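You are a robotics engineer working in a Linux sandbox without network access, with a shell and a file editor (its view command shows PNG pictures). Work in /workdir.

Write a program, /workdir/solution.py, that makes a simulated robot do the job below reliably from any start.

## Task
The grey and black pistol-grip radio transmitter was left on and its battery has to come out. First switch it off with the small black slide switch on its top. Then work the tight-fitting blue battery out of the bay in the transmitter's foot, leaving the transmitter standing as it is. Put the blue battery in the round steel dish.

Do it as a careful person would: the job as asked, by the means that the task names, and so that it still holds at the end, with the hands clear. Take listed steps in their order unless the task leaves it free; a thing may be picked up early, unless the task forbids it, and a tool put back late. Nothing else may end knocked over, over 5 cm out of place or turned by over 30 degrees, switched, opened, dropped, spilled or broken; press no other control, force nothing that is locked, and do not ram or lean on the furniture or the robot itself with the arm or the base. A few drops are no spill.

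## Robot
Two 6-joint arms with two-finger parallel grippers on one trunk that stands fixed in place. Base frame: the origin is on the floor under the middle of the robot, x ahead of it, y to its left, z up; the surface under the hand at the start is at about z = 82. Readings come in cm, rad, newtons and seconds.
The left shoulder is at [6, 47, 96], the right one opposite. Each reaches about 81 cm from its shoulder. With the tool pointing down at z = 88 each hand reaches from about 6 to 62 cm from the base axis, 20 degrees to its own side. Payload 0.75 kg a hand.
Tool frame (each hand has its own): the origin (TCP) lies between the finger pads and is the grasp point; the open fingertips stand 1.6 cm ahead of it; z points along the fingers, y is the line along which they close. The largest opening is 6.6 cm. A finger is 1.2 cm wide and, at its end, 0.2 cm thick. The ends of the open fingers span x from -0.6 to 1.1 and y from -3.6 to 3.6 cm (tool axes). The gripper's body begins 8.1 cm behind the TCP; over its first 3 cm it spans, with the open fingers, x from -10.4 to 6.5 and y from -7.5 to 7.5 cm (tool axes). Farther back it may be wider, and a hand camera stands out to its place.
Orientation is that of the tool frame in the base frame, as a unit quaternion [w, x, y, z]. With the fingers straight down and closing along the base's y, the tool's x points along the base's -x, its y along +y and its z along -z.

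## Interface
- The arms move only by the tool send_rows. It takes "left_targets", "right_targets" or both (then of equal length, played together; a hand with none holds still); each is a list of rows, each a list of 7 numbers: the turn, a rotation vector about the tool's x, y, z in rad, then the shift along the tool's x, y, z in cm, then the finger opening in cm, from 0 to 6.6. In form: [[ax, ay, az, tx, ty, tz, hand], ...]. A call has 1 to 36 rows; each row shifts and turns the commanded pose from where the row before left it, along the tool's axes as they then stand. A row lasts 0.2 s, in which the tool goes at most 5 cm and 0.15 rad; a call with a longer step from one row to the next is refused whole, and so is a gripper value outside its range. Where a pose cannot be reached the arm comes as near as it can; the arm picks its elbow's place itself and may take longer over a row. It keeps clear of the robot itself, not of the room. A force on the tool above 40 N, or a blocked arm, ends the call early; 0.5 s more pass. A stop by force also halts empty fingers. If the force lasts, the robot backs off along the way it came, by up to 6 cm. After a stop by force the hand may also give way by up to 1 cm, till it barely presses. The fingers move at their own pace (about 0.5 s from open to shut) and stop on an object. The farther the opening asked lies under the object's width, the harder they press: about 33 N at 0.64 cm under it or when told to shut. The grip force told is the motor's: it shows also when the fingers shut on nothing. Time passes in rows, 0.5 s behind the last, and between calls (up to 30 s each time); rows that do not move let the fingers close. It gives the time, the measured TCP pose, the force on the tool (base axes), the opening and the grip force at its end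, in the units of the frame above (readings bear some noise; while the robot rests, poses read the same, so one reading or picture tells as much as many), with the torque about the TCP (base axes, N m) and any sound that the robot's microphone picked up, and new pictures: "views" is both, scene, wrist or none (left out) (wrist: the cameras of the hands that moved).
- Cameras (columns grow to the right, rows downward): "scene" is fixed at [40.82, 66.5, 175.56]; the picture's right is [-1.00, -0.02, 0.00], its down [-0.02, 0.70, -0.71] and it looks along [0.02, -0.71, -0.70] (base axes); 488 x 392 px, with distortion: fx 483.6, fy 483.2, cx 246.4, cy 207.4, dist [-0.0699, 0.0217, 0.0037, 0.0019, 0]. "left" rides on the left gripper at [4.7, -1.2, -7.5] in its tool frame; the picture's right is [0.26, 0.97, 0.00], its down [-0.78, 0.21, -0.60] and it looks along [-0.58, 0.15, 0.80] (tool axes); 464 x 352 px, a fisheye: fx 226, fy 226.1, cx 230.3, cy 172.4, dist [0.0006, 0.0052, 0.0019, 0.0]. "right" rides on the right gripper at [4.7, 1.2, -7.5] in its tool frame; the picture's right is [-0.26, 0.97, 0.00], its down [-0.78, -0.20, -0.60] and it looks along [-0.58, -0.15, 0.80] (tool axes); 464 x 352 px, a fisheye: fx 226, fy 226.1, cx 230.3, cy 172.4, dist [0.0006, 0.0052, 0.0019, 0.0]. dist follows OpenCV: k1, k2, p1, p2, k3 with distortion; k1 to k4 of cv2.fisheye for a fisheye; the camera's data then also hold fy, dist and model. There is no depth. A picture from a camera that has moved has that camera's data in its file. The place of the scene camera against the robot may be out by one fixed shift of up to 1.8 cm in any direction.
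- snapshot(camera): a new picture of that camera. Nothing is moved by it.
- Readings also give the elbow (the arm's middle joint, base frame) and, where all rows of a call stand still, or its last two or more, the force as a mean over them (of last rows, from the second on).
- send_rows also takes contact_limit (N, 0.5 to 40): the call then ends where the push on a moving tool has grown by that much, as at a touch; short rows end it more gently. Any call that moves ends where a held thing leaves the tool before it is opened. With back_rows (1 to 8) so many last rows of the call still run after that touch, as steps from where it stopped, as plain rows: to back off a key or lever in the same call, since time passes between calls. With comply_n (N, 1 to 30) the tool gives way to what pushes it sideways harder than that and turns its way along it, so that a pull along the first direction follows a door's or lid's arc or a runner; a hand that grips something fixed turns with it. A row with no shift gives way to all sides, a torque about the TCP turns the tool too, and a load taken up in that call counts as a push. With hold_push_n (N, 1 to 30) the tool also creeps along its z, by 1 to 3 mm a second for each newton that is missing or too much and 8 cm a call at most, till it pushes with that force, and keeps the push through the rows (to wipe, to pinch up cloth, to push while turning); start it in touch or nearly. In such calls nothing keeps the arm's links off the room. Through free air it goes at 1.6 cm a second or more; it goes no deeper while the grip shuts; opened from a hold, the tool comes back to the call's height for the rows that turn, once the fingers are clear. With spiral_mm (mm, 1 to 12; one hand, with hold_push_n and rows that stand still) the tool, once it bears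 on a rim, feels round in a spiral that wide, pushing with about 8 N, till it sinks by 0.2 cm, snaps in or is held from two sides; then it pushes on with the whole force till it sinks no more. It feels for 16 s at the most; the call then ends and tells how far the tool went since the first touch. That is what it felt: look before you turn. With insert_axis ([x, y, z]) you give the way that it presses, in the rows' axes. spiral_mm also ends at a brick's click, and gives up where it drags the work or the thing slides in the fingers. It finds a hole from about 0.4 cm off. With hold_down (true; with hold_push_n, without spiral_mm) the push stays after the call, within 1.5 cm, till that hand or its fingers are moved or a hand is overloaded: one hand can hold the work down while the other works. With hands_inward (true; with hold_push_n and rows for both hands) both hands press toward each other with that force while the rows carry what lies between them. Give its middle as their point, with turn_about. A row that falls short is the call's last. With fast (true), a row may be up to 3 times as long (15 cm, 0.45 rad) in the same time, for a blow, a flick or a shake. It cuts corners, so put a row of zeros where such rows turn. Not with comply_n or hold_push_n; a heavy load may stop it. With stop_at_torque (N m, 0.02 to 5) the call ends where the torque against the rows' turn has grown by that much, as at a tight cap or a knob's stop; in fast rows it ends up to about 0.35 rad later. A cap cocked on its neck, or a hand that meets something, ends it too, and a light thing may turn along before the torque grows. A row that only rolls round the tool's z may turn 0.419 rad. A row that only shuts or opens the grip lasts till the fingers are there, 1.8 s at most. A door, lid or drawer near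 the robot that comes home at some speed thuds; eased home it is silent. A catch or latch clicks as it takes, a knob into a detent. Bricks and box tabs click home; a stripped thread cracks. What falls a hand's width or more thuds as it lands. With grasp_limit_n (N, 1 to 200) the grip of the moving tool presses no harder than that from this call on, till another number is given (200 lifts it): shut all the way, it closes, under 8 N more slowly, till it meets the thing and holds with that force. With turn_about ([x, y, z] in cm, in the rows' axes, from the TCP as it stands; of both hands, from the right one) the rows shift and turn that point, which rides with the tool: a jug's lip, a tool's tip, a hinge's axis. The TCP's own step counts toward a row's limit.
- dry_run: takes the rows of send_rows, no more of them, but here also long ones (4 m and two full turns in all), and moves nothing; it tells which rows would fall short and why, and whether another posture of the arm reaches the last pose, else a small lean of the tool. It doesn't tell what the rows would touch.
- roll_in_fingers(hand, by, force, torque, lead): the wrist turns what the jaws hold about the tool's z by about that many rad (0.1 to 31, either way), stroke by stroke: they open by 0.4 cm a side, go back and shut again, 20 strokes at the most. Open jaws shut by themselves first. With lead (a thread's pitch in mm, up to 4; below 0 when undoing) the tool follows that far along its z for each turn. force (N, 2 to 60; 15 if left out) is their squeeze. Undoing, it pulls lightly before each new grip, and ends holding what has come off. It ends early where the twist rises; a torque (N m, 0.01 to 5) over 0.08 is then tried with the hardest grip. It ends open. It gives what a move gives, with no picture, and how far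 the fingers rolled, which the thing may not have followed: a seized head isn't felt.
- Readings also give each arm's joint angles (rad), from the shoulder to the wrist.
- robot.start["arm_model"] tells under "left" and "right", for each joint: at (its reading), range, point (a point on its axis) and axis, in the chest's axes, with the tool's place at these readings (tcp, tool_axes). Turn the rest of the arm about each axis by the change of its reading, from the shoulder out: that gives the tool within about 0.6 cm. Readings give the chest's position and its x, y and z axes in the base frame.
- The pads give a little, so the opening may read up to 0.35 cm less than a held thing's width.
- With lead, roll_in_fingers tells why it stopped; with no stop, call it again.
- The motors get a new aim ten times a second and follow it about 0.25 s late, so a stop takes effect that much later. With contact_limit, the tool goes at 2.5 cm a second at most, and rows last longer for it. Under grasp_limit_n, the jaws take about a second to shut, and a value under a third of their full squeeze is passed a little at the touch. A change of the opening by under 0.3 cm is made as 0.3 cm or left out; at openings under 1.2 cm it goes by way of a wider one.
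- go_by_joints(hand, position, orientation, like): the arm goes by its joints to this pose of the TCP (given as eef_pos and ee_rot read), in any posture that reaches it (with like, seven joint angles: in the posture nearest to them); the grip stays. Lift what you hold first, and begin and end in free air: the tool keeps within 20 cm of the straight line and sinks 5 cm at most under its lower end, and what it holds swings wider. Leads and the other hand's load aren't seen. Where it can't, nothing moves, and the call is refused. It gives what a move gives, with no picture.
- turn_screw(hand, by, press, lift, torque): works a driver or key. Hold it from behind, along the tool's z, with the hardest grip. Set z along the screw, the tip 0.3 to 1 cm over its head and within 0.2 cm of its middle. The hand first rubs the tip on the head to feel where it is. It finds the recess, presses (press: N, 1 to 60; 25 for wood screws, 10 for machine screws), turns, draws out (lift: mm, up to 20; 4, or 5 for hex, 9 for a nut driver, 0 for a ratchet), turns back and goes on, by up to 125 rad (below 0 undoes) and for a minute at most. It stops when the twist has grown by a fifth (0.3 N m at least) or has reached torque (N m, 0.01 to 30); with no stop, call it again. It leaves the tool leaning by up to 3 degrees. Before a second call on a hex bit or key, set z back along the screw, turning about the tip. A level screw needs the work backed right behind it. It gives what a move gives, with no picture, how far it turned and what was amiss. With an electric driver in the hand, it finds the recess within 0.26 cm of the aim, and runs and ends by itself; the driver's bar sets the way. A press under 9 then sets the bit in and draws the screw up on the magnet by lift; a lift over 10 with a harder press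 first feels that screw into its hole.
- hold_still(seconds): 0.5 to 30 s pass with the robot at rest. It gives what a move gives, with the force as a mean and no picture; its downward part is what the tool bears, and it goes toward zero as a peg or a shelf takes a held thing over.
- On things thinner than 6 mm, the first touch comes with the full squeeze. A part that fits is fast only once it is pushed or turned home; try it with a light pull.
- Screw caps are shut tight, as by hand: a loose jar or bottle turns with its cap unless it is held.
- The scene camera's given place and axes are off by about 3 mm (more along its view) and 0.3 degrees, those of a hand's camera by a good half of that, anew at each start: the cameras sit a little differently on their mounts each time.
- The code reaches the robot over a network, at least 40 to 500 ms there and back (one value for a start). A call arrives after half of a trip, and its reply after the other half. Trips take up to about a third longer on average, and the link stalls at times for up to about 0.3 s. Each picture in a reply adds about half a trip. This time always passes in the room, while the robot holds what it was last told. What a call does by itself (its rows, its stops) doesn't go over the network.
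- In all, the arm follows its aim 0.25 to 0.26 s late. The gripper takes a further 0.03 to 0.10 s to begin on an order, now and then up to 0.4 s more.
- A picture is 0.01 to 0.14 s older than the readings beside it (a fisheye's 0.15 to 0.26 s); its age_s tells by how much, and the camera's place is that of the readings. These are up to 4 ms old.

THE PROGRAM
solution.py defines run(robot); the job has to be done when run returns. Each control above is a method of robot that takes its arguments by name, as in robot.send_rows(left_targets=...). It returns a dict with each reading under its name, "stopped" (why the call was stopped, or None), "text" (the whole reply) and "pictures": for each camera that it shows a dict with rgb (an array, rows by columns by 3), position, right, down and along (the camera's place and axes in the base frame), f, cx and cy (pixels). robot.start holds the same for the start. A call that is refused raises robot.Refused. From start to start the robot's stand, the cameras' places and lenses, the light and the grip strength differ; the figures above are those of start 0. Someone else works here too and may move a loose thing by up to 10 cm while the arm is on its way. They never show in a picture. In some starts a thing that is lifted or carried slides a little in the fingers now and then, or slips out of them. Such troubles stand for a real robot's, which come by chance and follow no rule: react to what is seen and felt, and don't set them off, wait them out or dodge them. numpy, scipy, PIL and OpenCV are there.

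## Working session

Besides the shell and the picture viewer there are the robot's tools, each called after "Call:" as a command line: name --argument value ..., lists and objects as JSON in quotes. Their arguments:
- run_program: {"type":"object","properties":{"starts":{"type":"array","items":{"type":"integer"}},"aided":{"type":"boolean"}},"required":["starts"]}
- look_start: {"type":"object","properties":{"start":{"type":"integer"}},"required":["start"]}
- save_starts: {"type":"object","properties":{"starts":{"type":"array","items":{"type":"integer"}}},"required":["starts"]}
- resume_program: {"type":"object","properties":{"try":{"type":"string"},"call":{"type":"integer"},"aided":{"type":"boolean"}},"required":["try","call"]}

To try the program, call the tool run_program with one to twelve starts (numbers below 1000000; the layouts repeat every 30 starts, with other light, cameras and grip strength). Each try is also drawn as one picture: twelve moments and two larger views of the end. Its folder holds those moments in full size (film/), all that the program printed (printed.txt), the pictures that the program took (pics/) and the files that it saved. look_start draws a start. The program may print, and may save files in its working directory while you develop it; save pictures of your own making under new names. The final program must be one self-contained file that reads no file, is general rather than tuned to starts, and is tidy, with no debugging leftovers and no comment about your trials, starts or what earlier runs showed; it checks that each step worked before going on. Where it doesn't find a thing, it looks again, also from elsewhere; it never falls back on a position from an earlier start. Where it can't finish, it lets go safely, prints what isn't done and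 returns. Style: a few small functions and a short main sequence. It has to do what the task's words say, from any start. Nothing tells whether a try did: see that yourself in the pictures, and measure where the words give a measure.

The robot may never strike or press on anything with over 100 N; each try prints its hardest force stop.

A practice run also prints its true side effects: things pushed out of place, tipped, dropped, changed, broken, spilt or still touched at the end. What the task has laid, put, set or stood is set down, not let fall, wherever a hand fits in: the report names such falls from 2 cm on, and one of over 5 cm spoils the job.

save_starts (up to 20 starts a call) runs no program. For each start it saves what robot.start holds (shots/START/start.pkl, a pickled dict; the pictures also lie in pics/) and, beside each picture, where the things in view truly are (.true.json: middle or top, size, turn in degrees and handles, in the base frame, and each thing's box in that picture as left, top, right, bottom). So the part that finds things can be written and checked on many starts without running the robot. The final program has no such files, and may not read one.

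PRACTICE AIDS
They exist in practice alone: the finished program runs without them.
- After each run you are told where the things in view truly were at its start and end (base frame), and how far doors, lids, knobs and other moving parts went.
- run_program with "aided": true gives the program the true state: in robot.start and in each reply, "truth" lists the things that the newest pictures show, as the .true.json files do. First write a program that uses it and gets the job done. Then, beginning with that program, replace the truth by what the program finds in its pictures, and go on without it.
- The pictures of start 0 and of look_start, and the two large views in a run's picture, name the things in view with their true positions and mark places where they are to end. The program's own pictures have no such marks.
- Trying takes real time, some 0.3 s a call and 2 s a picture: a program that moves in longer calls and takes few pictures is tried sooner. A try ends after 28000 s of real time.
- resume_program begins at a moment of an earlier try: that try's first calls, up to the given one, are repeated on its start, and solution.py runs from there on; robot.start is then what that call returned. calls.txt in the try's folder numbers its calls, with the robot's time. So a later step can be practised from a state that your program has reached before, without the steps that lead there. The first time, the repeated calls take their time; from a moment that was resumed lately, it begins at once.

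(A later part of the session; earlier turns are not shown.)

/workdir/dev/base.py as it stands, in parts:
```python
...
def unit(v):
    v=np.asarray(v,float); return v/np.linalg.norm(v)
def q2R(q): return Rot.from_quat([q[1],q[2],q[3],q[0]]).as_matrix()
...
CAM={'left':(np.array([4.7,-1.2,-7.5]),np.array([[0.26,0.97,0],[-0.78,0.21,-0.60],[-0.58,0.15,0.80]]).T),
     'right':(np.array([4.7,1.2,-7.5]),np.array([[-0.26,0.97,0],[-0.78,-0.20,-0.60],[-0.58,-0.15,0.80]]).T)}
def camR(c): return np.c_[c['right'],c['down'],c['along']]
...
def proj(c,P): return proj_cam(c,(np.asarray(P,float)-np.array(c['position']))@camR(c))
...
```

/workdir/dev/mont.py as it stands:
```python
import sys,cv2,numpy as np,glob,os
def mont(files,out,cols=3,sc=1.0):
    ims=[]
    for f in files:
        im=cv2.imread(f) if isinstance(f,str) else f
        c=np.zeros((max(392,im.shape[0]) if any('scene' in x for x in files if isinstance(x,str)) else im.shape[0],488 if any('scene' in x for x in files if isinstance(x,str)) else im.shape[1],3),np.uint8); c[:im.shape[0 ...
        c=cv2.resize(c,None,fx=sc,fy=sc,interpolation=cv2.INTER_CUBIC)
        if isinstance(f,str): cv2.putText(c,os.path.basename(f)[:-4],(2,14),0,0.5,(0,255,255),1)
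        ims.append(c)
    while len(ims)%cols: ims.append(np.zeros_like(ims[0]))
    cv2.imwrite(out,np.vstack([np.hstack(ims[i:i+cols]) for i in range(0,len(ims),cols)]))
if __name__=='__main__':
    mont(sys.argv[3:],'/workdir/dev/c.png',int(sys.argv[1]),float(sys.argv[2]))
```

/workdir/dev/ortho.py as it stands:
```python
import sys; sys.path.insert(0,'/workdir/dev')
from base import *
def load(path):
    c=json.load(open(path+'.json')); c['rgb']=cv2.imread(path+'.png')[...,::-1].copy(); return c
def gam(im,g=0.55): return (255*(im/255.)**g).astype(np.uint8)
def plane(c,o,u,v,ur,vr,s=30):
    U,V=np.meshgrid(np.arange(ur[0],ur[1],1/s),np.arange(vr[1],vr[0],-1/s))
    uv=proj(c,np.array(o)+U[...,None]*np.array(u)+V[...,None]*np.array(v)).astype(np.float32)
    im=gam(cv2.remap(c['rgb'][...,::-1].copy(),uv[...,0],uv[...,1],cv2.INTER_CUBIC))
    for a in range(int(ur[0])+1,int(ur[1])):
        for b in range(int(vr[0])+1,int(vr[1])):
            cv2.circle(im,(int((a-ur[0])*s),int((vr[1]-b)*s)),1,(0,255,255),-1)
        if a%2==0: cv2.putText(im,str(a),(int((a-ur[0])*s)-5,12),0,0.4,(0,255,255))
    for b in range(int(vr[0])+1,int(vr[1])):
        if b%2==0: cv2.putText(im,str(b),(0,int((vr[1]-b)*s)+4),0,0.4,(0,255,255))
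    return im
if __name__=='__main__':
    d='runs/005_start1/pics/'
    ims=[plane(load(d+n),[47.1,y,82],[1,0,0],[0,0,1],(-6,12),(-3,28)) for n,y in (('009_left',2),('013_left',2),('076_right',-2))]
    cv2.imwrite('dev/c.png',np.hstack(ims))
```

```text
dish_far 33.6 ([47.1, 0.0, 85.3], 0.0) ([47.0, 18.0, 83.2], -90.0)
dish_near 36.4 ([47.1, 0.0, 85.3], 0.0) ([47.0, 18.0, 83.2], -90.0)

start 11: the program ran to its end; ended at 39 s after 30 calls; force stops 0; side effects: none; picture: runs/006_start11/film.png
truly, at the start (base frame, cm): transmitter switch middle [47.7, -5.0, 101.8], slid to 1.2 (shut 0.0, open 1.2); radio transmitter middle [49.9, -5.0, 95.1], turned 0.0 degrees; transmitter battery middle [47.1, -5.0, 85.3], turned 0.0 degrees; steel parts dish middle [47.0, 13.0, 83.2], turned -90.0 degrees; lid middle [62.0, 42.0, 98.3], turned -90.0 degrees; front foam wheel middle [56.6, -42.7, 85.0], turned -57.0 degrees; front left steering knuckle middle [57.4, -42.2, 85.0], turned to -0.0 degrees (shut -18.0, open 18.0); fuel bottle middle [62.0, 42.0, 90.4], turned -90.0 degrees; front left suspension arm middle [60.2, -41.1, 84.1], turned to -0.0 degrees (shut 0.0, open 4.0); exhaust coupler middle [60.5, -48.5, 83.3], turned -90.0 degrees
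truly, at the end (base frame, cm): transmitter switch middle [47.7, -5.0, 101.8], slid to 1.2 (shut 0.0, open 1.2); radio transmitter middle [49.9, -5.0, 95.1], turned 0.0 degrees; transmitter battery middle [47.1, -5.0, 85.3], turned 0.0 degrees; steel parts dish middle [47.0, 13.0, 83.2], turned -90.0 degrees; transmitter steering wheel middle [53.0, -9.3, 98.0], turned to -0.0 degrees (shut -35.0, open 35.0); transmitter brake trigger middle [46.4, -5.0, 92.8], turned to -0.0 degrees (shut 0.0, open 22.0); receiver battery middle [74.0, 0.0, 82.7], turned -70.0 degrees; lab beaker middle [71.0, 24.0, 86.7], turned -90.0 degrees; small cross wrench middle [72.5, -28.4, 86.2], turned -137.0 degrees; receiver battery middle [74.5, 7.5, 82.7], turned -105.0 degrees; front right steering knuckle middle [69.3, -34.4, 85.0], turned to -0.0 degrees (shut -18.0, open 18.0); front foam wheel middle [70.1, -33.9, 85.0], turned -57.0 degrees; lid middle [68.0, 34.0, 90.3], turned -90.0 degrees; front right suspension arm middle [67.5, -36.4, 84.1], turned to -0.0 degrees (shut 0.0, open 4.0); shock oil bottle middle [68.0, 34.0, 86.4], turned -90.0 degrees; large cross wrench middle [76.5, -29.6, 86.2], turned -142.0 degrees
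truly, parts that move: transmitter switch slides from 0 (shut) to 12 (open) mm: 12 at the start, 12 to 12 on the way, 12 at the end; front left steering knuckle turns from -18 (shut) to 18 (open) degrees: -0 at the start, -0 to -0 on the way, -0 at the end; front left suspension arm turns from 0 (shut) to 4 (open) degrees: -0 at the start, -0 to -0 on the way, -0 at the end; transmitter steering wheel turns from -35 (shut) to 35 (open) degrees: -0 at the start, -0 to -0 on the way, -0 at the end; transmitter brake trigger turns from 0 (shut) to 22 (open) degrees: -0 at the start, -0 to -0 on the way, -0 at the end; front right suspension arm turns from 0 (shut) to 4 (open) degrees: -0 at the start, -0 to -0 on the way, -0 at the end; front belt pulley turns from 0 (shut) to 360 (open) degrees: 1.4 at the start, 1.4 to 1.4 on the way, 1.4 at the end; front right steering knuckle turns from -18 (shut) to 18 (open) degrees: -0 at the start, -0 to -0 on the way, -0 at the end
hold_far 4.4 ([47.1, -5.0, 85.3], 0.0) ([47.0, 13.0, 83.2], -90.0)
hold_near 7.2 ([47.1, -5.0, 85.3], 0.0) ([47.0, 13.0, 83.2], -90.0)
sw_far 14.8 ([47.1, -5.0, 85.3], 0.0) ([47.0, 13.0, 83.2], -90.0)
sw_near 17.9 ([47.1, -5.0, 85.3], 0.0) ([47.0, 13.0, 83.2], -90.0)
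bat_far 26.8 ([47.1, -5.0, 85.3], 0.0) ([47.0, 13.0, 83.2], -90.0)
bat_near 29.5 ([47.1, -5.0, 85.3], 0.0) ([47.0, 13.0, 83.2], -90.0)
dish_far 34.1 ([47.1, -5.0, 85.3], 0.0) ([47.0, 13.0, 83.2], -90.0)
dish_near 36.9 ([47.1, -5.0, 85.3], 0.0) ([47.0, 13.0, 83.2], -90.0)

start 12: the program ran to its end; ended at 38 s after 30 calls; force stops 0; side effects: none; picture: runs/006_start12/film.png
truly, at the start (base frame, cm): transmitter switch middle [52.7, -5.0, 101.8], slid to 1.2 (shut 0.0, open 1.2); radio transmitter middle [54.9, -5.0, 95.1], turned 0.0 degrees; transmitter battery middle [52.1, -5.0, 85.3], turned 0.0 degrees; steel parts dish middle [52.0, 13.0, 83.2], turned -90.0 degrees; lid middle [67.0, 42.0, 98.3], turned -90.0 degrees; front foam wheel middle [61.6, -42.7, 85.0], turned -57.0 degrees; front left steering knuckle middle [62.4, -42.2, 85.0], turned to -0.0 degrees (shut -18.0, open 18.0)
truly, at the end (base frame, cm): transmitter switch middle [52.7, -5.0, 101.8], slid to 1.2 (shut 0.0, open 1.2); radio transmitter middle [54.9, -5.0, 95.1], turned 0.0 degrees; transmitter battery middle [52.1, -5.0, 85.3], turned 0.0 degrees; steel parts dish middle [52.0, 13.0, 83.2], turned -90.0 degrees; transmitter steering wheel middle [58.0, -9.3, 98.0], turned to -0.0 degrees (shut -35.0, open 35.0); transmitter brake trigger middle [51.4, -5.0, 92.8], turned to -0.0 degrees (shut 0.0, open 22.0); small cross wrench middle [77.5, -28.4, 86.2], turned -137.0 degrees; receiver battery middle [79.0, 0.0, 82.7], turned -70.0 degrees; lab beaker middle [76.0, 24.0, 86.7], turned -90.0 degrees; front foam wheel middle [75.1, -33.9, 85.0], turned -57.0 degrees; front right suspension arm middle [72.5, -36.4, 84.1], turned to -0.0 degrees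 (shut 0.0, open 4.0); large cross wrench middle [81.5, -29.6, 86.2], turned -142.0 degrees; receiver battery middle [79.5, 7.5, 82.7], turned -105.0 degrees; front left suspension arm middle [65.2, -41.1, 84.1], turned to -0.0 degrees (shut 0.0, open 4.0); front left steering knuckle middle [62.4, -42.2, 85.0], turned to -0.0 degrees (shut -18.0, open 18.0); lid middle [73.0, 34.0, 90.3], turned -90.0 degrees
truly, parts that move: transmitter switch slides from 0 (shut) to 12 (open) mm: 12 at the start, 12 to 12 on the way, 12 at the end; front left steering knuckle turns from -18 (shut) to 18 (open) degrees: -0 at the start, -0 to -0 on the way, -0 at the end; transmitter steering wheel turns from -35 (shut) to 35 (open) degrees: -0 at the start, -0 to -0 on the way, -0 at the end; front left suspension arm turns from 0 (shut) to 4 (open) degrees: -0 at the start, -0 to -0 on the way, -0 at the end; front belt pulley turns from 0 (shut) to 360 (open) degrees: 1.4 at the start, 1.4 to 1.4 on the way, 1.4 at the end; front right suspension arm turns from 0 (shut) to 4 (open) degrees: -0 at the start, -0 to -0 on the way, -0 at the end; tank lid turns from 0 (shut) to 85 (open) degrees: -0 at the start, -0 to -0 on the way, -0 at the end; transmitter brake trigger turns from 0 (shut) to 22 (open) degrees: -0 at the start, -0 to -0 on the way, -0 at the end
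hold_far 4.4 ([52.1, -5.0, 85.3], 0.0) ([52.0, 13.0, 83.2], -90.0)
hold_near 7.3 ([52.1, -5.0, 85.3], 0.0) ([52.0, 13.0, 83.2], -90.0)
sw_far 14.8 ([52.1, -5.0, 85.3], 0.0) ([52.0, 13.0, 83.2], -90.0)
sw_near 17.8 ([52.1, -5.0, 85.3], 0.0) ([52.0, 13.0, 83.2], -90.0)
bat_far 26.5 ([52.1, -5.0, 85.3], 0.0) ([52.0, 13.0, 83.2], -90.0)
bat_near 29.1 ([52.1, -5.0, 85.3], 0.0) ([52.0, 13.0, 83.2], -90.0)
dish_far 33.8 ([52.1, -5.0, 85.3], 0.0) ([52.0, 13.0, 83.2], -90.0)
dish_near 36.5 ([52.1, -5.0, 85.3], 0.0) ([52.0, 13.0, 83.2], -90.0)
```

```bash
cd /workdir; cat > dev/vis.py <<'E'
import sys; sys.path.insert(0,'/workdir/dev')
from base import *
from ortho import load,gam
from scipy.spatial import ConvexHull
def ring(x0,x1,y,r,z,n=4):
    a=np.linspace(0,np.pi/2,n)
    return np.array([[x+sx*r*(c-1),sy*(y+r*(s-1)),z] for x,sx in ((x0,-1),(x1,1)) for sy in (-1,1) for c,s in zip(np.cos(a),np.sin(a))])
def prism(prof,y0,y1): return np.array([[x,y,z] for x,z in prof for y in (y0,y1)])
def box(x0,x1,y0,y1,z0,z1): return prism([(x0,z0),(x0,z1),(x1,z0),(x1,z1)],y0,y1)
def circle(x,z,r,n=20): return [(x+r*np.cos(a),z+r*np.sin(a)) for a in np.arange(n)*2*np.pi/n]
P0=dict(fx0=-3.3,fx1=8.7,fy=4.2,fr=1.0,ft=0.25,fz=2.3,fc=0.3,bx=2.85,by=1.3,bz=3.0,br=0.3,
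  c0=2.7,c1=6.7,c2=1.9,c3=5.7,cy=1.5,cc=0.8,cd=0.6,hy=2.55,hc=0.35,h0=-3.65,h0z=14,h1=-2.3,hb=12.6,h2=7.8,h3=9.25,h3z=14,h4=9.0,h5=-2.7,ht=19.2,hr=0.3,
  wx=5.85,wz=16,wr=2.6,w0=-5.1,w1=-3.4,ax=7.6,ay=0.6,ar0=0.42,ar1=0.33,kx=0.6,kl=0.55,kw=0.5,kt=20.3,p0=-1.4,p1=1.4,pw=0.75,l0=-2.4,l1=2.2,lz0=15.6,lz1=17.8,t0=-0.7,t1=-1.2,tz=9.2,tm=10.8,tw=0.6,tt=0.2)
def shape(p):
    p=type('p',(),p); c=p.hc
    outer=[(p.h0,p.h0z),(p.h1,p.hb),(p.h2,p.hb),(p.h3,p.h3z),(p.h4,p.ht-p.hr),(p.h4-p.hr,p.ht),(p.h5+p.hr,p.ht),(p.h5,p.ht-p.hr)]
    inner=[(p.h0+c,p.h0z+.4*c),(p.h1+.4*c,p.hb+c),(p.h2-.4*c,p.hb+c),(p.h3-c,p.h3z+.4*c),(p.h4-c,p.ht-c),(p.h5+c,p.ht-c)]
    col=lambda a,b,z:[[x,s*y,z] for s in (1,-1) for x,y in ((a,p.cy-p.cd),(a+p.cc,p.cy),(b-p.cc,p.cy),(b,p.cy-p.cd))]
    r=p.br
    return dict(
     foot=np.vstack([ring(p.fx0,p.fx1,p.fy,p.fr,0),ring(p.fx0+p.ft,p.fx1-p.ft,p.fy-p.ft,p.fr,p.fz),ring(p.fx0+p.ft+p.fc,p.fx1-p.ft-p.fc,p.fy-p.ft-p.fc,p.fr-p.fc,2.6)]),
     bay=box(-p.bx,p.bx,-p.by,p.by,2.6,p.bz),
     battery=np.vstack([ring(-2.6,2.6,1.05,r,2.9,3),ring(-2.6,2.6,1.05,r,4-r,3),ring(-2.6+.3*r,2.6-.3*r,1.05-.3*r,.7*r,4-.3*r,3),ring(-2.6+r,2.6-r,1.05-r,0.01,4,2)]),
     column=np.array(col(p.c0,p.c1,2.6)+col(p.c2,p.c3,p.hb)),
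     head=np.vstack([prism(outer,c-p.hy,p.hy-c),prism(inner,-p.hy,p.hy)]),
     wheel=prism(circle(p.wx,p.wz,p.wr),p.w0,p.w1),
     aerial=np.array([[x,y,z] for z,r in ((p.ht,p.ar0),(26.2,p.ar1)) for x,y in circle(p.ax,p.ay,r,10)]),
     knob=box(p.kx-p.kl,p.kx+p.kl,-p.kw,p.kw,p.ht,p.kt),
     plate=box(p.p0,p.p1,-p.pw,p.pw,p.ht,p.ht+.06),
     lcd=box(p.l0,p.l1,-p.hy-.05,-p.hy,p.lz0,p.lz1),
     trig1=prism([(p.t0-p.tt,p.hb),(p.t0+p.tt,p.hb),(p.t0-p.tt,p.tm),(p.t0+p.tt,p.tm)],-p.tw,p.tw),
     trig2=prism([(p.t1-p.tt,p.tz),(p.t1+p.tt,p.tz),(p.t0-p.tt,p.tm),(p.t0+p.tt,p.tm)],-p.tw,p.tw))
def fingers(gap):
    out=[]
    for s in (1,-1):
        out.append(np.array([[x,s*(gap/2+y),z] for x,y,z in [(-.8,-.15,1.8),(.9,-.15,1.8),(-.8,.45,1.8),(.9,.45,1.8),(-1.6,-.15,-6.5),(2.2,-.15,-6.5),(-1.6,4.2,-6.5),(2.2,4.2,-6.5),(-1.2,3.2,-3),(1.8,3.2,-3)]]))
    return out
def planes(V): return np.unique(ConvexHull(V).equations.round(5),axis=0)
def hidden(E,eye,P,slack=0.06):
    D=P-eye; L=np.linalg.norm(D,axis=1); den=D@E[:,:3].T; num=-(E[:,:3]@eye+E[:,3])
    with np.errstate(all='ignore'): t=num/den
    tin=np.where(den<0,t,0).max(1); tout=np.where(den>0,t,9).min(1)
    return (tin<tout)&(tin<1-slack/L)
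def outline(parts,eye,f,block=(),step=3.0):
    P=[];M=[];N=[]
    for k,(name,V) in enumerate(parts.items()):
        D=V-eye; w=unit(D.mean(0)); u=unit(np.cross(w,[.3,.5,.8])); v=np.cross(w,u)
        idx=ConvexHull(np.c_[D@u,D@v]/np.maximum(D@w,1e-2)[:,None]).vertices
        A=D[idx];B=np.roll(A,-1,0); m=np.cross(B,A); s=np.linalg.norm(m,axis=1); m/=s[:,None]
        ang=np.arctan2(s,(A*B).sum(1))*f; cum=np.r_[0,np.cumsum(ang)]; t=np.arange(step/2,cum[-1],step); j=np.searchsorted(cum,t)-1
        a=((t-cum[j])/ang[j])[:,None]; P.append(eye+A[j]*(1-a)+B[j]*a); M.append(m[j]); N+=[name]*len(t)
    P=np.vstack(P);M=np.vstack(M);N=np.array(N); ok=np.ones(len(P),bool)
    for name,V in parts.items(): ok&=(N==name)|~hidden(planes(V),eye,P+0.03*M)
    for V in block: ok&=~hidden(planes(V),eye,P)
    return P[ok],M[ok],N[ok]
def tool_of(c,hand):
    p,R=CAM[hand]; R=Rot.from_matrix(R).as_matrix(); Rt=camR(c)@R.T; return np.array(c['position'])-Rt@p,Rt
def draw(c,parts,R,t,block=(),sc=3,extra=None):
    eye=(np.array(c['position'])-t)@R
    P,M,N=outline(parts,eye,c['f'],[(V-t)@R for V in block],2.0)
    im=cv2.resize(gam(c['rgb'][...,::-1],0.7),None,fx=sc,fy=sc,interpolation=cv2.INTER_CUBIC)
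    for u in proj(c,P@R.T+t): cv2.circle(im,tuple(((u+.5)*sc-.5).round().astype(int)),1,(0,255,255),-1)
    return im
def profiles(c,img,uv,n,reach):
    s=np.arange(-reach-1,reach+1.01,0.5); tang=n[:,::-1]*[1,-1]
    acc=0
    for a in (-2,0,2):
        g=(uv[:,None]+s[None,:,None]*n[:,None]+a*tang[:,None]).astype(np.float32)
        acc=acc+cv2.remap(img,g[...,0],g[...,1],cv2.INTER_LINEAR,borderMode=cv2.BORDER_REPLICATE)
    return (acc[:,4:]-acc[:,:-4])/3
def prep(c): return cv2.GaussianBlur(np.log(c['rgb'].astype(np.float32)+20),(0,0),0.6)
def measure(c,img,parts,R,t,block,reach):
    eye=(np.array(c['position'])-t)@R
    P,M,N=outline(parts,eye,c['f'],[(V-t)@R for V in block])
    P=P@R.T+t; M=M@R.T; uv=proj(c,P); d=(proj(c,P+0.01*M)-uv)/0.01
    tg=(proj(c,P+0.01*np.cross(M,(P-c['position'])/np.linalg.norm(P-c['position'],axis=1)[:,None]))-uv); tg/=np.linalg.norm(tg,axis=1)[:,None]
    n=tg[:,::-1]*[1,-1]; k=(n*d).sum(1); n*=np.sign(k)[:,None]; k=np.abs(k)
    h,w=img.shape[:2]; ok=(uv[:,0]>4)&(uv[:,0]<w-5)&(uv[:,1]>4)&(uv[:,1]<h-5)&(np.hypot(*(uv-[c['cx'],c['cy']]).T)<(235 if c['model']=='fisheye' else 999))
    P,M,N,uv,n,k=P[ok],M[ok],N[ok],uv[ok],n[ok],k[ok]
    G=profiles(c,img,uv,n,reach); g=np.linalg.norm(G,axis=2)
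    blue=np.maximum(G[...,0]-G[...,2],0)
    g=np.where((N=='battery')[:,None],blue*0.7,g)
    return P,M,N,k,g
def peaks(g,reach,sig):
    s=np.arange(-reach,reach+.01,.5); L=g*g/(g*g+0.15**2)
    pk=np.zeros_like(g,bool); pk[:,1:-1]=(g[:,1:-1]>=g[:,:-2])&(g[:,1:-1]>g[:,2:])
    W=pk*L*np.exp(-s**2/2/sig**2); j=np.clip(W.argmax(1),1,len(s)-2); i=np.arange(len(g))
    a,b,cc=g[i,j-1],g[i,j],g[i,j+1]; off=np.clip(0.5*(a-cc)/np.minimum(a-2*b+cc,-1e-6),-1,1)*.5
    return s[j]+off,W[i,j]
def fit(c,parts,R,t,pivot,sig_r,sig_t,block=(),rounds=2):
    img=prep(c); rng=np.random.default_rng(0); S=np.r_[[sig_r]*3,[sig_t]*3] if np.isscalar(sig_r) else np.r_[sig_r,sig_t]; x=np.zeros(6); R0,t0=R,t
    def at(x):
        dR=Rot.from_rotvec(x[:3]).as_matrix(); return dR@R0,pivot+dR@(t0-pivot)+x[3:]
    for rnd in range(rounds):
        reach=40 if rnd==0 else 20
        P,M,N,k,g=measure(c,img,parts,*at(x),block,reach)
        J=np.c_[np.cross(P-pivot-x[3:],M),M]*k[:,None]; wt=np.where(N=='battery',3.,1.)
        L=g*g/(g*g+0.15**2)*wt[:,None]; mean=np.zeros(6); C=np.diag(S**2)*(1 if rnd==0 else .2)
        for blur in ((5,4,3,2.5,2,1.5,1) if rnd==0 else (3,2,1.5,1)):
            Lb=cv2.GaussianBlur(cv2.dilate(L,np.ones((1,int(2*blur)*2-1))),(0,1),blur); Lb[:,[0,-1]]=Lb.mean(1)[:,None]
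            D=rng.multivariate_normal(mean,C,2000); j=np.clip((D@J.T+reach)*2+.5,0,L.shape[1]-1).astype(int)
            sc=Lb[np.arange(len(L)),j].sum(1)-0.002*wt.sum()*(((D+x)/S)**2).sum(1)
            e=D[np.argsort(-sc)[:60]]; mean=e.mean(0); C=np.cov(e.T)*1.5
        x=x+mean
    for sig in (3,2,1.5,1.2,1.2):
        P,M,N,k,g=measure(c,img,parts,*at(x),block,6)
        J=np.c_[np.cross(P-pivot-x[3:],M),M]*k[:,None]; s,w=peaks(g,6,sig)
        H=J.T@(J*w[:,None])/4+np.diag(1/S**2); x=x+np.linalg.solve(H,J.T@(w*s)/4-x/S**2)
    return *at(x),w.mean(),x
E
cat > dev/t5.py <<'E'
from vis import *
from mont import mont
d='runs/005_start1/pics/'
names='005_left 009_left 013_left 021_left 025_left 029_left 035_left 038_left 043_left 052_left 055_left 060_left 071_right 076_right 079_right 087_right 091_right 095_right 101_right 104_right 109_right 117_right 121_right 125_right'.split()
parts=shape(P0); ims=[]; res={}
for n in names:
    c=load(d+n); c['position']=np.array(c['position']); tp,tR=tool_of(c,n[4:]); block=[V@tR.T+tp for V in fingers(6.6)]
    t=time.time(); R,tt,q,x=fit(c,parts,np.eye(3),np.array([47.1,0,82]),tp,0.05,0.7,block)
    print(n,'%.2f'%q,np.degrees(x[:3]@tR),x[3:],'%.2f'%(time.time()-t)); res[n]=(R,tt)
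    im=draw(c,parts,R,tt,block,2); ims.append(im[:,164:764])
pickle.dump(res,open('dev/poses.pkl','wb'))
mont([ims[i] for i in (1,4,8,11,13,21)],'dev/c.png',3,1)
E
python3 dev/t5.py
```

```text
005_left 0.64 [-1.8   2.03 -2.52] [-0.01 -1.54 -0.13] 0.21
009_left 0.61 [-0.48  2.13 -2.88] [-0.21 -0.58  0.53] 0.24
013_left 0.66 [ 1.18  1.64 -2.11] [ 0.25 -0.34  0.37] 0.22
021_left 0.70 [-0.07 -1.11 -2.34] [ 1.03 -0.05  0.33] 0.15
025_left 0.63 [-0.22 -0.81 -2.21] [ 0.9  -0.07  0.46] 0.18
029_left 0.65 [-0.49  0.8  -3.19] [ 0.79 -0.08  0.48] 0.18
035_left 0.57 [ 0.19 -0.21 -2.15] [0.98 0.07 0.18] 0.18
038_left 0.50 [ 1.28  0.92 -2.78] [ 0.58 -0.13 -0.2 ] 0.15
043_left 0.61 [ 1.13  0.31 -3.31] [ 0.6   0.17 -0.24] 0.16
052_left 0.65 [-0.45  0.22 -2.08] [ 0.12 -0.46 -0.34] 0.14
055_left 0.51 [ 1.5   0.3  -3.59] [-0.13 -0.11 -0.19] 0.14
060_left 0.64 [ 0.01  0.28 -1.73] [-0.15 -0.06 -0.27] 0.14
071_right 0.49 [ 2.77  4.25 -1.3 ] [-0.74  1.26 -0.4 ] 0.17
076_right 0.61 [-1.2   3.1  -2.17] [-0.14  0.57 -0.26] 0.18
079_right 0.59 [-0.94  2.42 -2.39] [-0.22  0.36 -0.41] 0.18
087_right 0.70 [-1.6  -2.33 -1.24] [ 0.15  0.5  -0.12] 0.14
091_right 0.65 [-1.75 -1.48 -1.14] [0.11 0.55 0.28] 0.23
095_right 0.64 [-1.63 -0.43 -1.73] [0.16 0.15 0.4 ] 0.22
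101_right 0.56 [ 0.94  0.77 -0.46] [0.22 0.77 0.4 ] 0.12
104_right 0.56 [ 0.11  1.6  -1.02] [0.08 0.73 0.08] 0.13
109_right 0.64 [ 1.03  1.56 -1.89] [-0.01  0.59  0.12] 0.15
117_right 0.58 [ 0.45 -1.28 -0.84] [-0.75  0.92 -0.71] 0.18
121_right 0.54 [ 1.    0.22 -1.13] [-0.18  0.19 -0.5 ] 0.14
125_right 0.65 [ 0.72 -1.99 -1.73] [-0.52  0.84 -0.89] 0.15
```

View /workdir/dev/c.png

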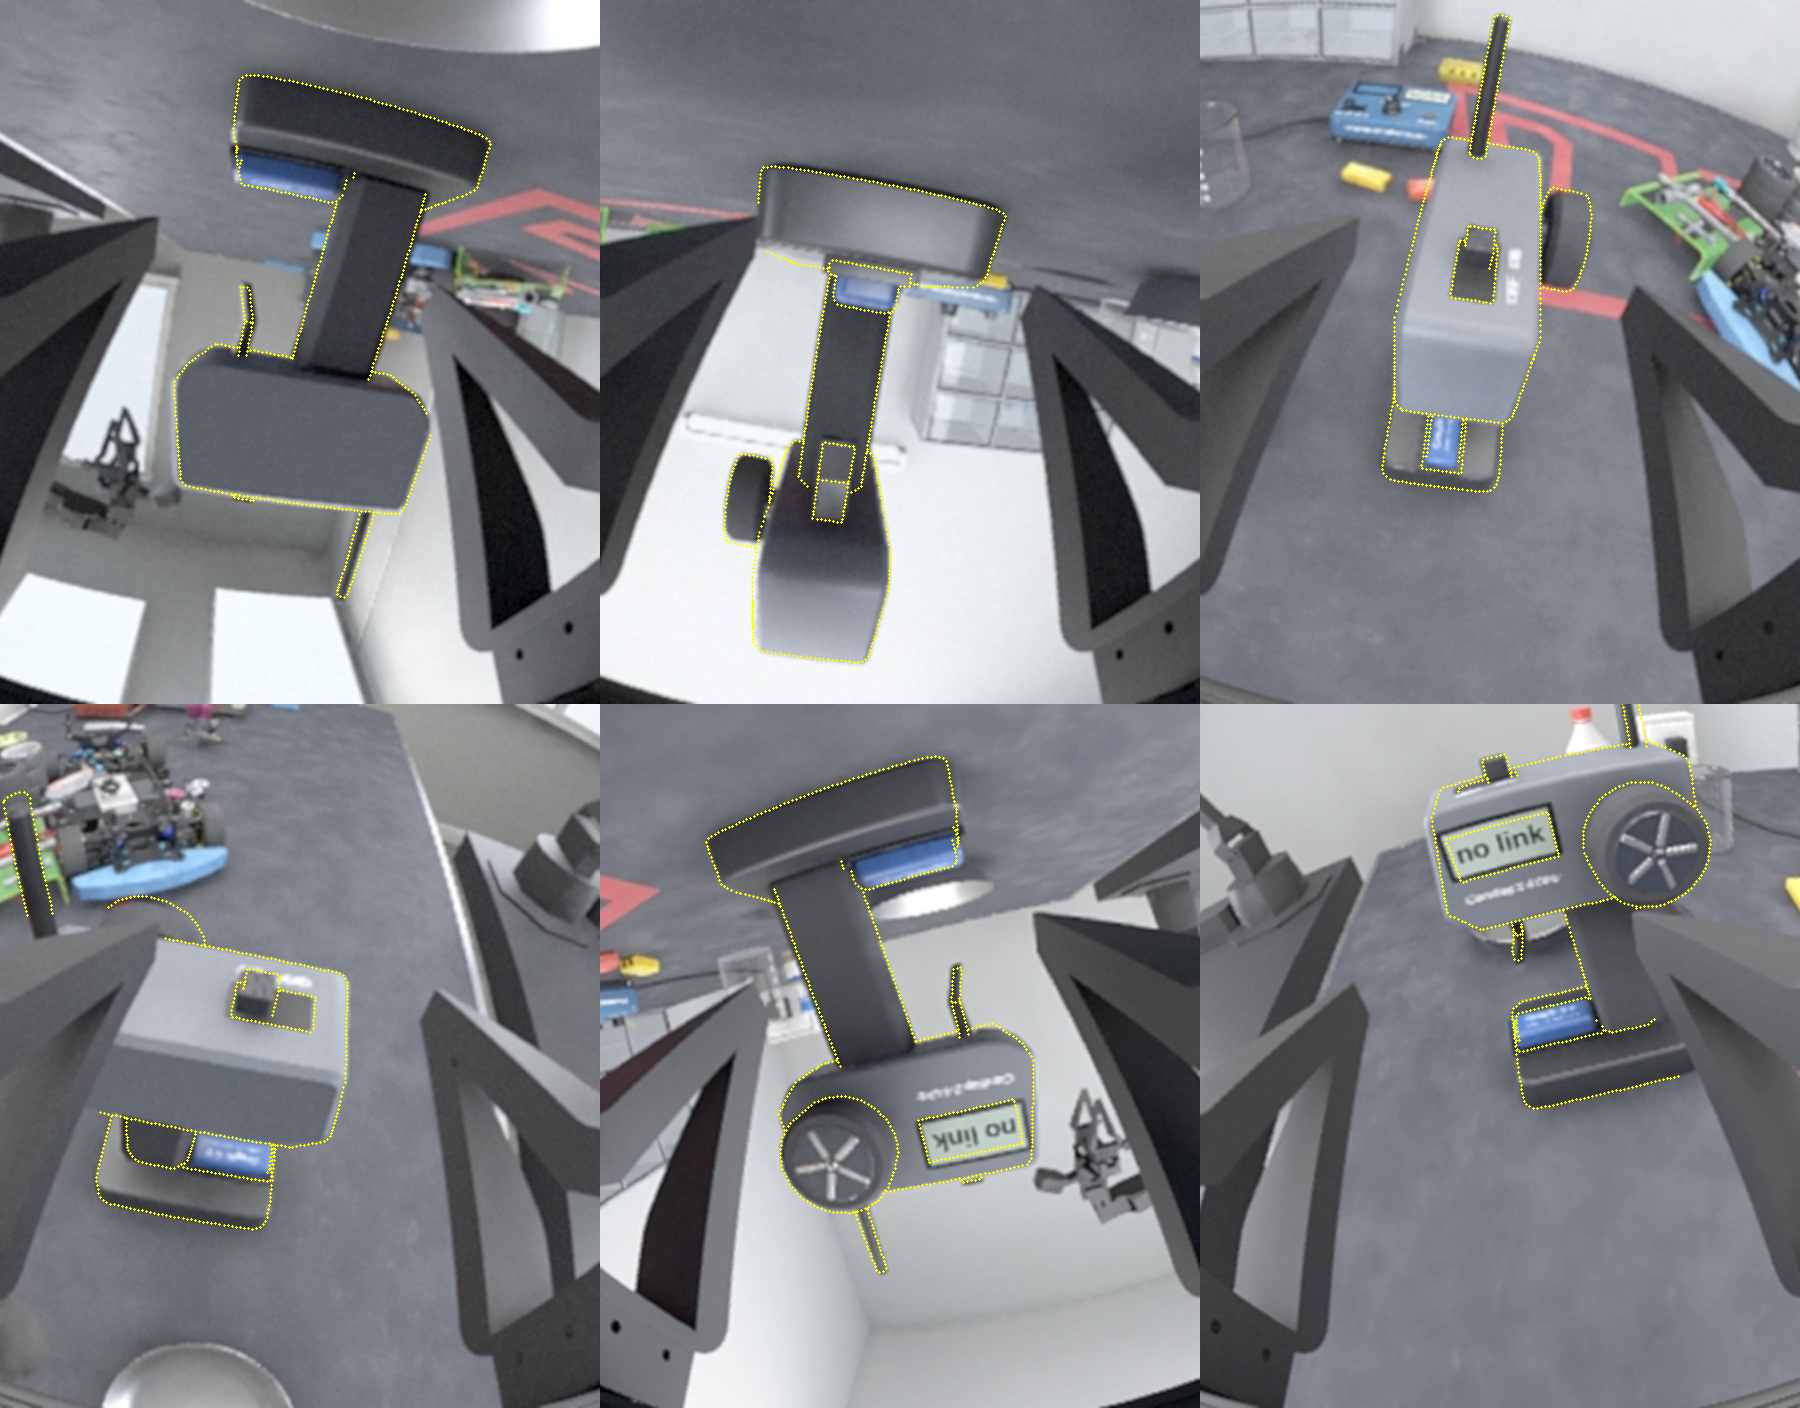

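```bash
cd /workdir; python3 - <<'E'
s=open('dev/vis.py').read()
s=s.replace("def prep(c): return cv2.GaussianBlur(np.log(c['rgb'].astype(np.float32)+20),(0,0),0.6)","def prep(c): return cv2.GaussianBlur(c['rgb'].astype(np.float32),(0,0),0.6)")
s=s.replace("return (acc[:,4:]-acc[:,:-4])/3","return (acc[:,4:]-acc[:,:-4])/(cv2.GaussianBlur(acc,(0,1),10,borderType=cv2.BORDER_REPLICATE)[:,2:-2].mean(2,keepdims=True)+60)")
s=s.replace("ring(-2.6,2.6,1.05,r,2.9,3)","ring(-2.6,2.6,1.05,r,p.bz,3)")
s=s.replace("hidden(planes(V),eye,P+0.03*M)","hidden(planes(V),eye,P)").replace("slack=0.06","slack=0.15")
open('dev/vis.py','w').write(s)
E
cat > dev/t6.py <<'E'
from vis import *
from mont import mont
d='runs/005_start1/pics/'
res=pickle.load(open('dev/poses.pkl','rb')); P=dict(P0)
C={}
for n in res:
    c=load(d+n); c['position']=np.array(c['position']); tp,tR=tool_of(c,n[4:]); C[n]=(c,prep(c),tp,[V@tR.T+tp for V in fingers(6.6)])
keys=[k for k in P if k not in ('kx',)]; nk=len(keys)
prior={k:0.3 for k in keys}; prior.update(fy=0.02,wx=0.03,wz=0.03,br=0.05,hr=0.1,fc=0.1,hc=0.1)
for it in range(12):
    parts=shape(P); dp=[shape({**P,k:P[k]+0.01}) for k in keys]
    H=np.zeros((nk+6*len(res),)*2); b=np.zeros(len(H)); tot=[]
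    for i,n in enumerate(res):
        c,img,tp,block=C[n]; R,t=res[n]
        Pt,M,N,k,g=measure(c,img,parts,R,t,block,6); s,w=peaks(g,6,2.5 if it<4 else 1.3)
        Ml=M@R; J=np.zeros((len(s),len(H)))
        for name in set(N):
            m=N==name; base=(Ml[m]@parts[name].T); wv=np.exp((base-base.max(1,keepdims=True))/0.01)
            Pl=(Pt[m]-t)@R; wv=wv/(np.linalg.norm(Pl[:,None]-parts[name][None],axis=2)+1e-3); wv/=wv.sum(1,keepdims=True)
            for j in range(nk): J[m,j]=((Ml[m]@(dp[j][name]-parts[name]).T)*wv).sum(1)/0.01
        J[:,nk+6*i:nk+6*i+6]=np.c_[np.cross(Pt-tp,M),M]; J*=k[:,None]
        H+=J.T@(J*w[:,None])/4; b+=J.T@(w*s)/4; tot.append((w.mean(),np.sqrt((w*s*s).sum()/w.sum())))
    pr=np.r_[[1/prior[k]**2 for k in keys],np.tile([400]*3+[1]*3,len(res))]
    b[:nk]-=pr[:nk]*[P[k]-P0[k] for k in keys]
    x=np.linalg.solve(H+np.diag(pr),b)
    for j,k in enumerate(keys): P[k]+=x[j]
    for i,n in enumerate(res):
        e=x[nk+6*i:nk+6*i+6]; dR=Rot.from_rotvec(e[:3]).as_matrix(); R,t=res[n]; tp=C[n][2]; res[n]=(dR@R,tp+dR@(t-tp)+e[3:])
print(np.mean(tot,0)); print({k:round(float(v),2) for k,v in P.items()})
for n in res:
    c,img,tp,block=C[n]; R,t=res[n]; tR=tool_of(c,n[4:])[1]
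    print(n,'true-read: rot(tool)',np.degrees(Rot.from_matrix(R.T).as_rotvec()@tR),'pos',(tp-t)@R+[47.1,0,82]-tp)
pickle.dump((P,res),open('dev/shape.pkl','wb'))
ims=[draw(C[n][0],shape(P),*res[n],C[n][3],3)[a:a+700,b:b+600] for n,a,b in (('013_left',100,450),('025_left',150,400),('060_left',250,450),('079_right',50,350),('038_left',0,450),('043_left',150,400))]
mont(ims,'dev/c.png',3,1)
E
python3 dev/t6.py
```

```text
[0.73 0.56]
{'fx0': -3.22, 'fx1': 9.09, 'fy': 4.18, 'fr': 1.0, 'ft': 0.3, 'fz': 2.15, 'fc': 0.33, 'bx': 3.02, 'by': 1.04, 'bz': 2.87, 'br': 0.37, 'c0': 3.09, 'c1': 7.26, 'c2': 1.95, 'c3': 5.86, 'cy': 1.59, 'cc': 0.74, 'cd': 0.52, 'hy': 2.44, 'hc': 0.27, 'h0': -3.53, 'h0z': 13.57, 'h1': -2.15, 'hb': 12.68, 'h2': 7.83, 'h3': 9.3, 'h3z': 14.02, 'h4': 8.95, 'h5': -2.85, 'ht': 19.18, 'hr': 0.3, 'wx': 5.88, 'wz': 16.02, 'wr': 2.45, 'w0': -5.15, 'w1': -3.45, 'ax': 7.33, 'ay': 0.81, 'ar0': 0.43, 'ar1': 0.31, 'kx': 0.6, 'kl': 0.55, 'kw': 0.69, 'kt': 20.24, 'p0': -1.46, 'p1': 1.51, 'pw': 0.77, 'l0': -2.48, 'l1': 2.23, 'lz0': 15.67, 'lz1': 18.04, 't0': -0.54, 't1': -1.02, 'tz': 9.08, 'tm': 10.69, 'tw': 0.64, 'tt': 0.28}
005_left true-read: rot(tool) [ 2.54 -1.24  4.43] pos [0.39 1.59 0.17]
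009_left true-read: rot(tool) [-1.03 -0.82  2.73] pos [ 0.03  0.66 -0.15]
013_left true-read: rot(tool) [-1.23 -0.16  2.28] pos [-0.08  0.53 -0.12]
021_left true-read: rot(tool) [0.03 0.07 2.35] pos [-0.92  0.07 -0.53]
025_left true-read: rot(tool) [-0.05 -0.42  2.21] pos [-0.71  0.06 -0.62]
029_left true-read: rot(tool) [ 0.17 -0.39  2.39] pos [-0.81 -0.07 -0.39]
035_left true-read: rot(tool) [-0.3  -0.48  2.41] pos [-0.67 -0.04 -0.06]
038_left true-read: rot(tool) [-0.68 -0.37  2.22] pos [-0.5  -0.04  0.03]
043_left true-read: rot(tool) [-0.3  -0.14  2.46] pos [-0.58 -0.21  0.07]
052_left true-read: rot(tool) [ 1.39 -0.48  2.55] pos [-0.28  0.34  0.33]
055_left true-read: rot(tool) [0.78 0.04 2.49] pos [-0.11  0.27  0.35]
060_left true-read: rot(tool) [ 0.46 -0.02  2.64] pos [-0.07  0.14  0.32]
071_right true-read: rot(tool) [-1.1  -3.14  0.55] pos [ 0.5  -1.08  0.53]
076_right true-read: rot(tool) [ 0.71 -1.12  1.19] pos [ 0.49 -0.57  0.73]
079_right true-read: rot(tool) [ 0.65 -0.93  1.5 ] pos [ 0.48 -0.55  0.64]
087_right true-read: rot(tool) [1.37 0.6  1.13] pos [ 0.07 -0.56 -0.23]
091_right true-read: rot(tool) [1.25 0.09 1.19] pos [ 0.1  -0.59 -0.49]
095_right true-read: rot(tool) [0.91 0.65 1.04] pos [-0.11 -0.37 -0.33]
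101_right true-read: rot(tool) [-1.42 -1.34  0.74] pos [ 0.03 -0.63 -0.29]
104_right true-read: rot(tool) [-1.   -1.14  1.07] pos [-0.03 -0.6  -0.22]
109_right true-read: rot(tool) [-1.02 -1.34  0.74] pos [ 0.04 -0.46 -0.32]
117_right true-read: rot(tool) [-2.    0.6   0.88] pos [ 0.44 -0.57  0.75]
121_right true-read: rot(tool) [-1.56  0.2   1.85] pos [ 0.32 -0.24  0.58]
125_right true-read: rot(tool) [-0.44  0.87  0.9 ] pos [ 0.45 -0.42  0.62]
```

View /workdir/dev/c.png

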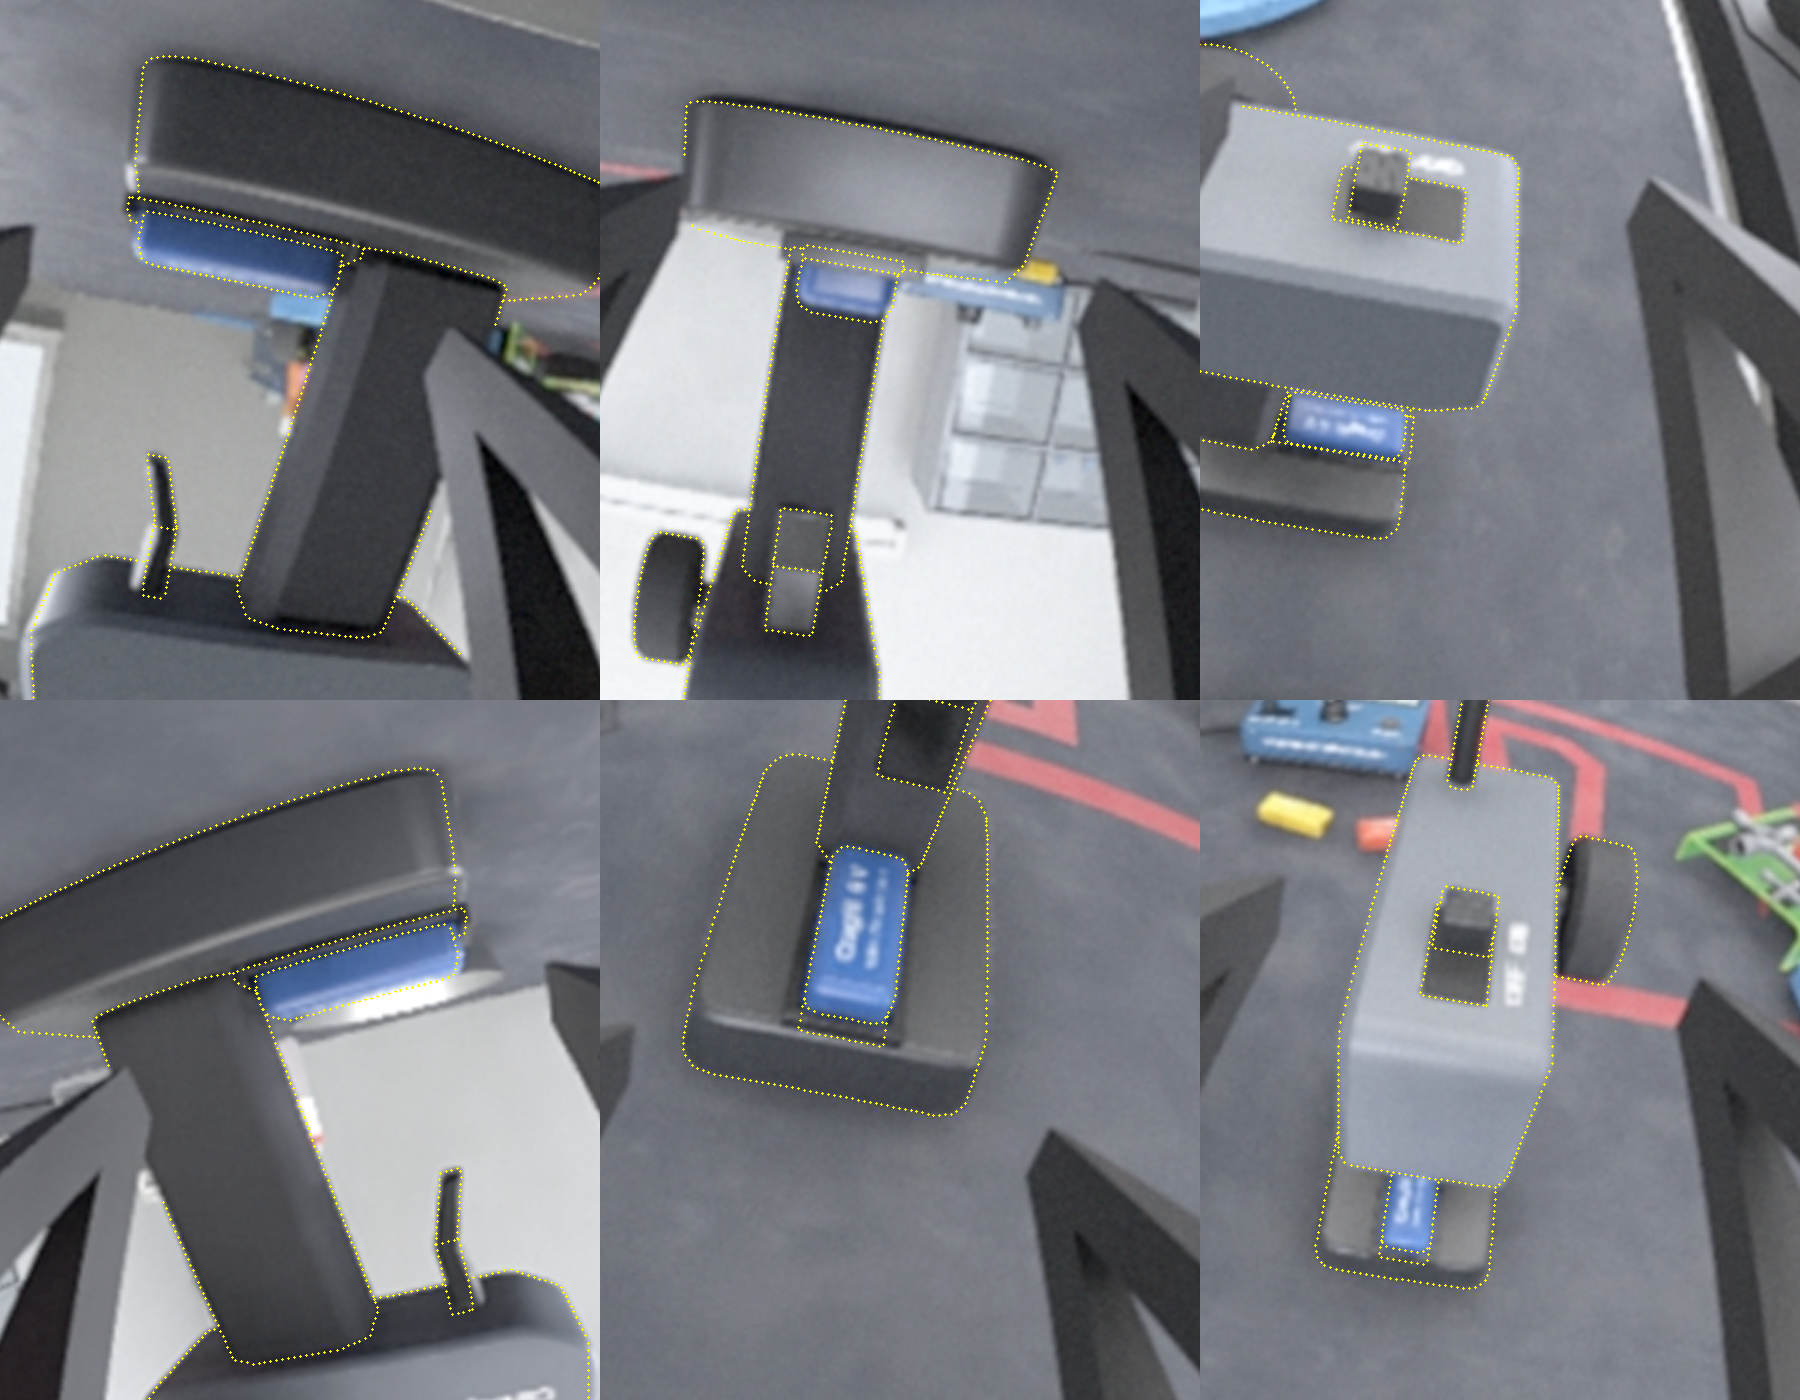

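```bash
cd /workdir; cat > dev/t7.py <<'E'
from vis import *
from mont import mont
ims=[]
for s in (0,2,3,4,5,6,7,8,9,10,11,12):
    L=pickle.load(open(f'runs/006_start{s}/log.pkl','rb'))
    r=[l for l in L if l[0]=='bat_near' and l[3] is None][0][2]; c=r['pictures']['left']
    tp,tR=tool_of(c,'left')
    e=[l for l in L if l[0]=='bat_near' and l[3] is not None][0][2]
    tR2=q2R(e['left_ee_rot']); print(s,c['f'],c['cx'],c['cy'],(c['position']-e['left_eef_pos'])@tR2,(camR(c).T@tR2).ravel())
    sc=3; im=cv2.resize(gam(c['rgb'][...,::-1],0.6),None,fx=sc,fy=sc,interpolation=cv2.INTER_CUBIC)
    for y in (-3.3,3.3):
        for x in (-0.6,0,0.6,1.1):
            for z in (0,1.6):
                u=proj(c,tp+tR@[x,y,z]); cv2.circle(im,tuple(((u+.5)*sc-.5).round().astype(int)),2,(0,255,255) if x else (0,0,255),-1)
    cx,cy=int(c['cx']*sc),int(c['cy']*sc)
    ims.append(im[cy-270:cy+30,cx-310:cx+290])
mont(ims,'dev/c.png',3,1)
E
python3 dev/t7.py
```

```text
0 226.0 230.3 172.4 [ 4.59 -1.43 -7.38] [ 0.26  0.97  0.01 -0.77  0.21 -0.6  -0.58  0.15  0.8 ]
2 226.0 230.3 172.4 [ 4.61 -1.35 -7.35] [ 0.26  0.97  0.   -0.77  0.21 -0.6  -0.58  0.15  0.8 ]
3 226.0 230.3 172.4 [ 4.78 -1.21 -7.41] [ 0.26  0.97  0.01 -0.77  0.21 -0.6  -0.58  0.15  0.8 ]
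4 226.0 230.3 172.4 [ 4.8  -1.47 -7.48] [ 0.26  0.97  0.   -0.78  0.21 -0.6  -0.58  0.15  0.8 ]
5 226.0 230.3 172.4 [ 4.63 -1.21 -7.42] [ 0.25  0.97  0.   -0.78  0.21 -0.6  -0.58  0.15  0.8 ]
6 226.0 230.3 172.4 [ 4.76 -1.39 -7.56] [ 0.26  0.97  0.   -0.77  0.21 -0.6  -0.58  0.15  0.8 ]
7 226.0 230.3 172.4 [ 4.8  -1.43 -7.45] [ 0.26  0.97  0.   -0.78  0.21 -0.6  -0.58  0.15  0.8 ]
8 226.0 230.3 172.4 [ 4.65 -1.3  -7.39] [ 0.26  0.97 -0.   -0.77  0.2  -0.6  -0.58  0.15  0.8 ]
9 226.0 230.3 172.4 [ 4.76 -1.29 -7.54] [ 0.26  0.97  0.   -0.78  0.21 -0.6  -0.58  0.15  0.8 ]
10 226.0 230.3 172.4 [ 4.68 -1.29 -7.4 ] [ 0.26  0.97  0.   -0.77  0.21 -0.6  -0.58  0.15  0.8 ]
11 226.0 230.3 172.4 [ 4.69 -1.4  -7.52] [ 0.26  0.97  0.   -0.77  0.21 -0.6  -0.58  0.15  0.8 ]
12 226.0 230.3 172.4 [ 4.81 -1.27 -7.55] [ 0.26  0.97  0.   -0.78  0.21 -0.6  -0.58  0.15  0.8 ]
```

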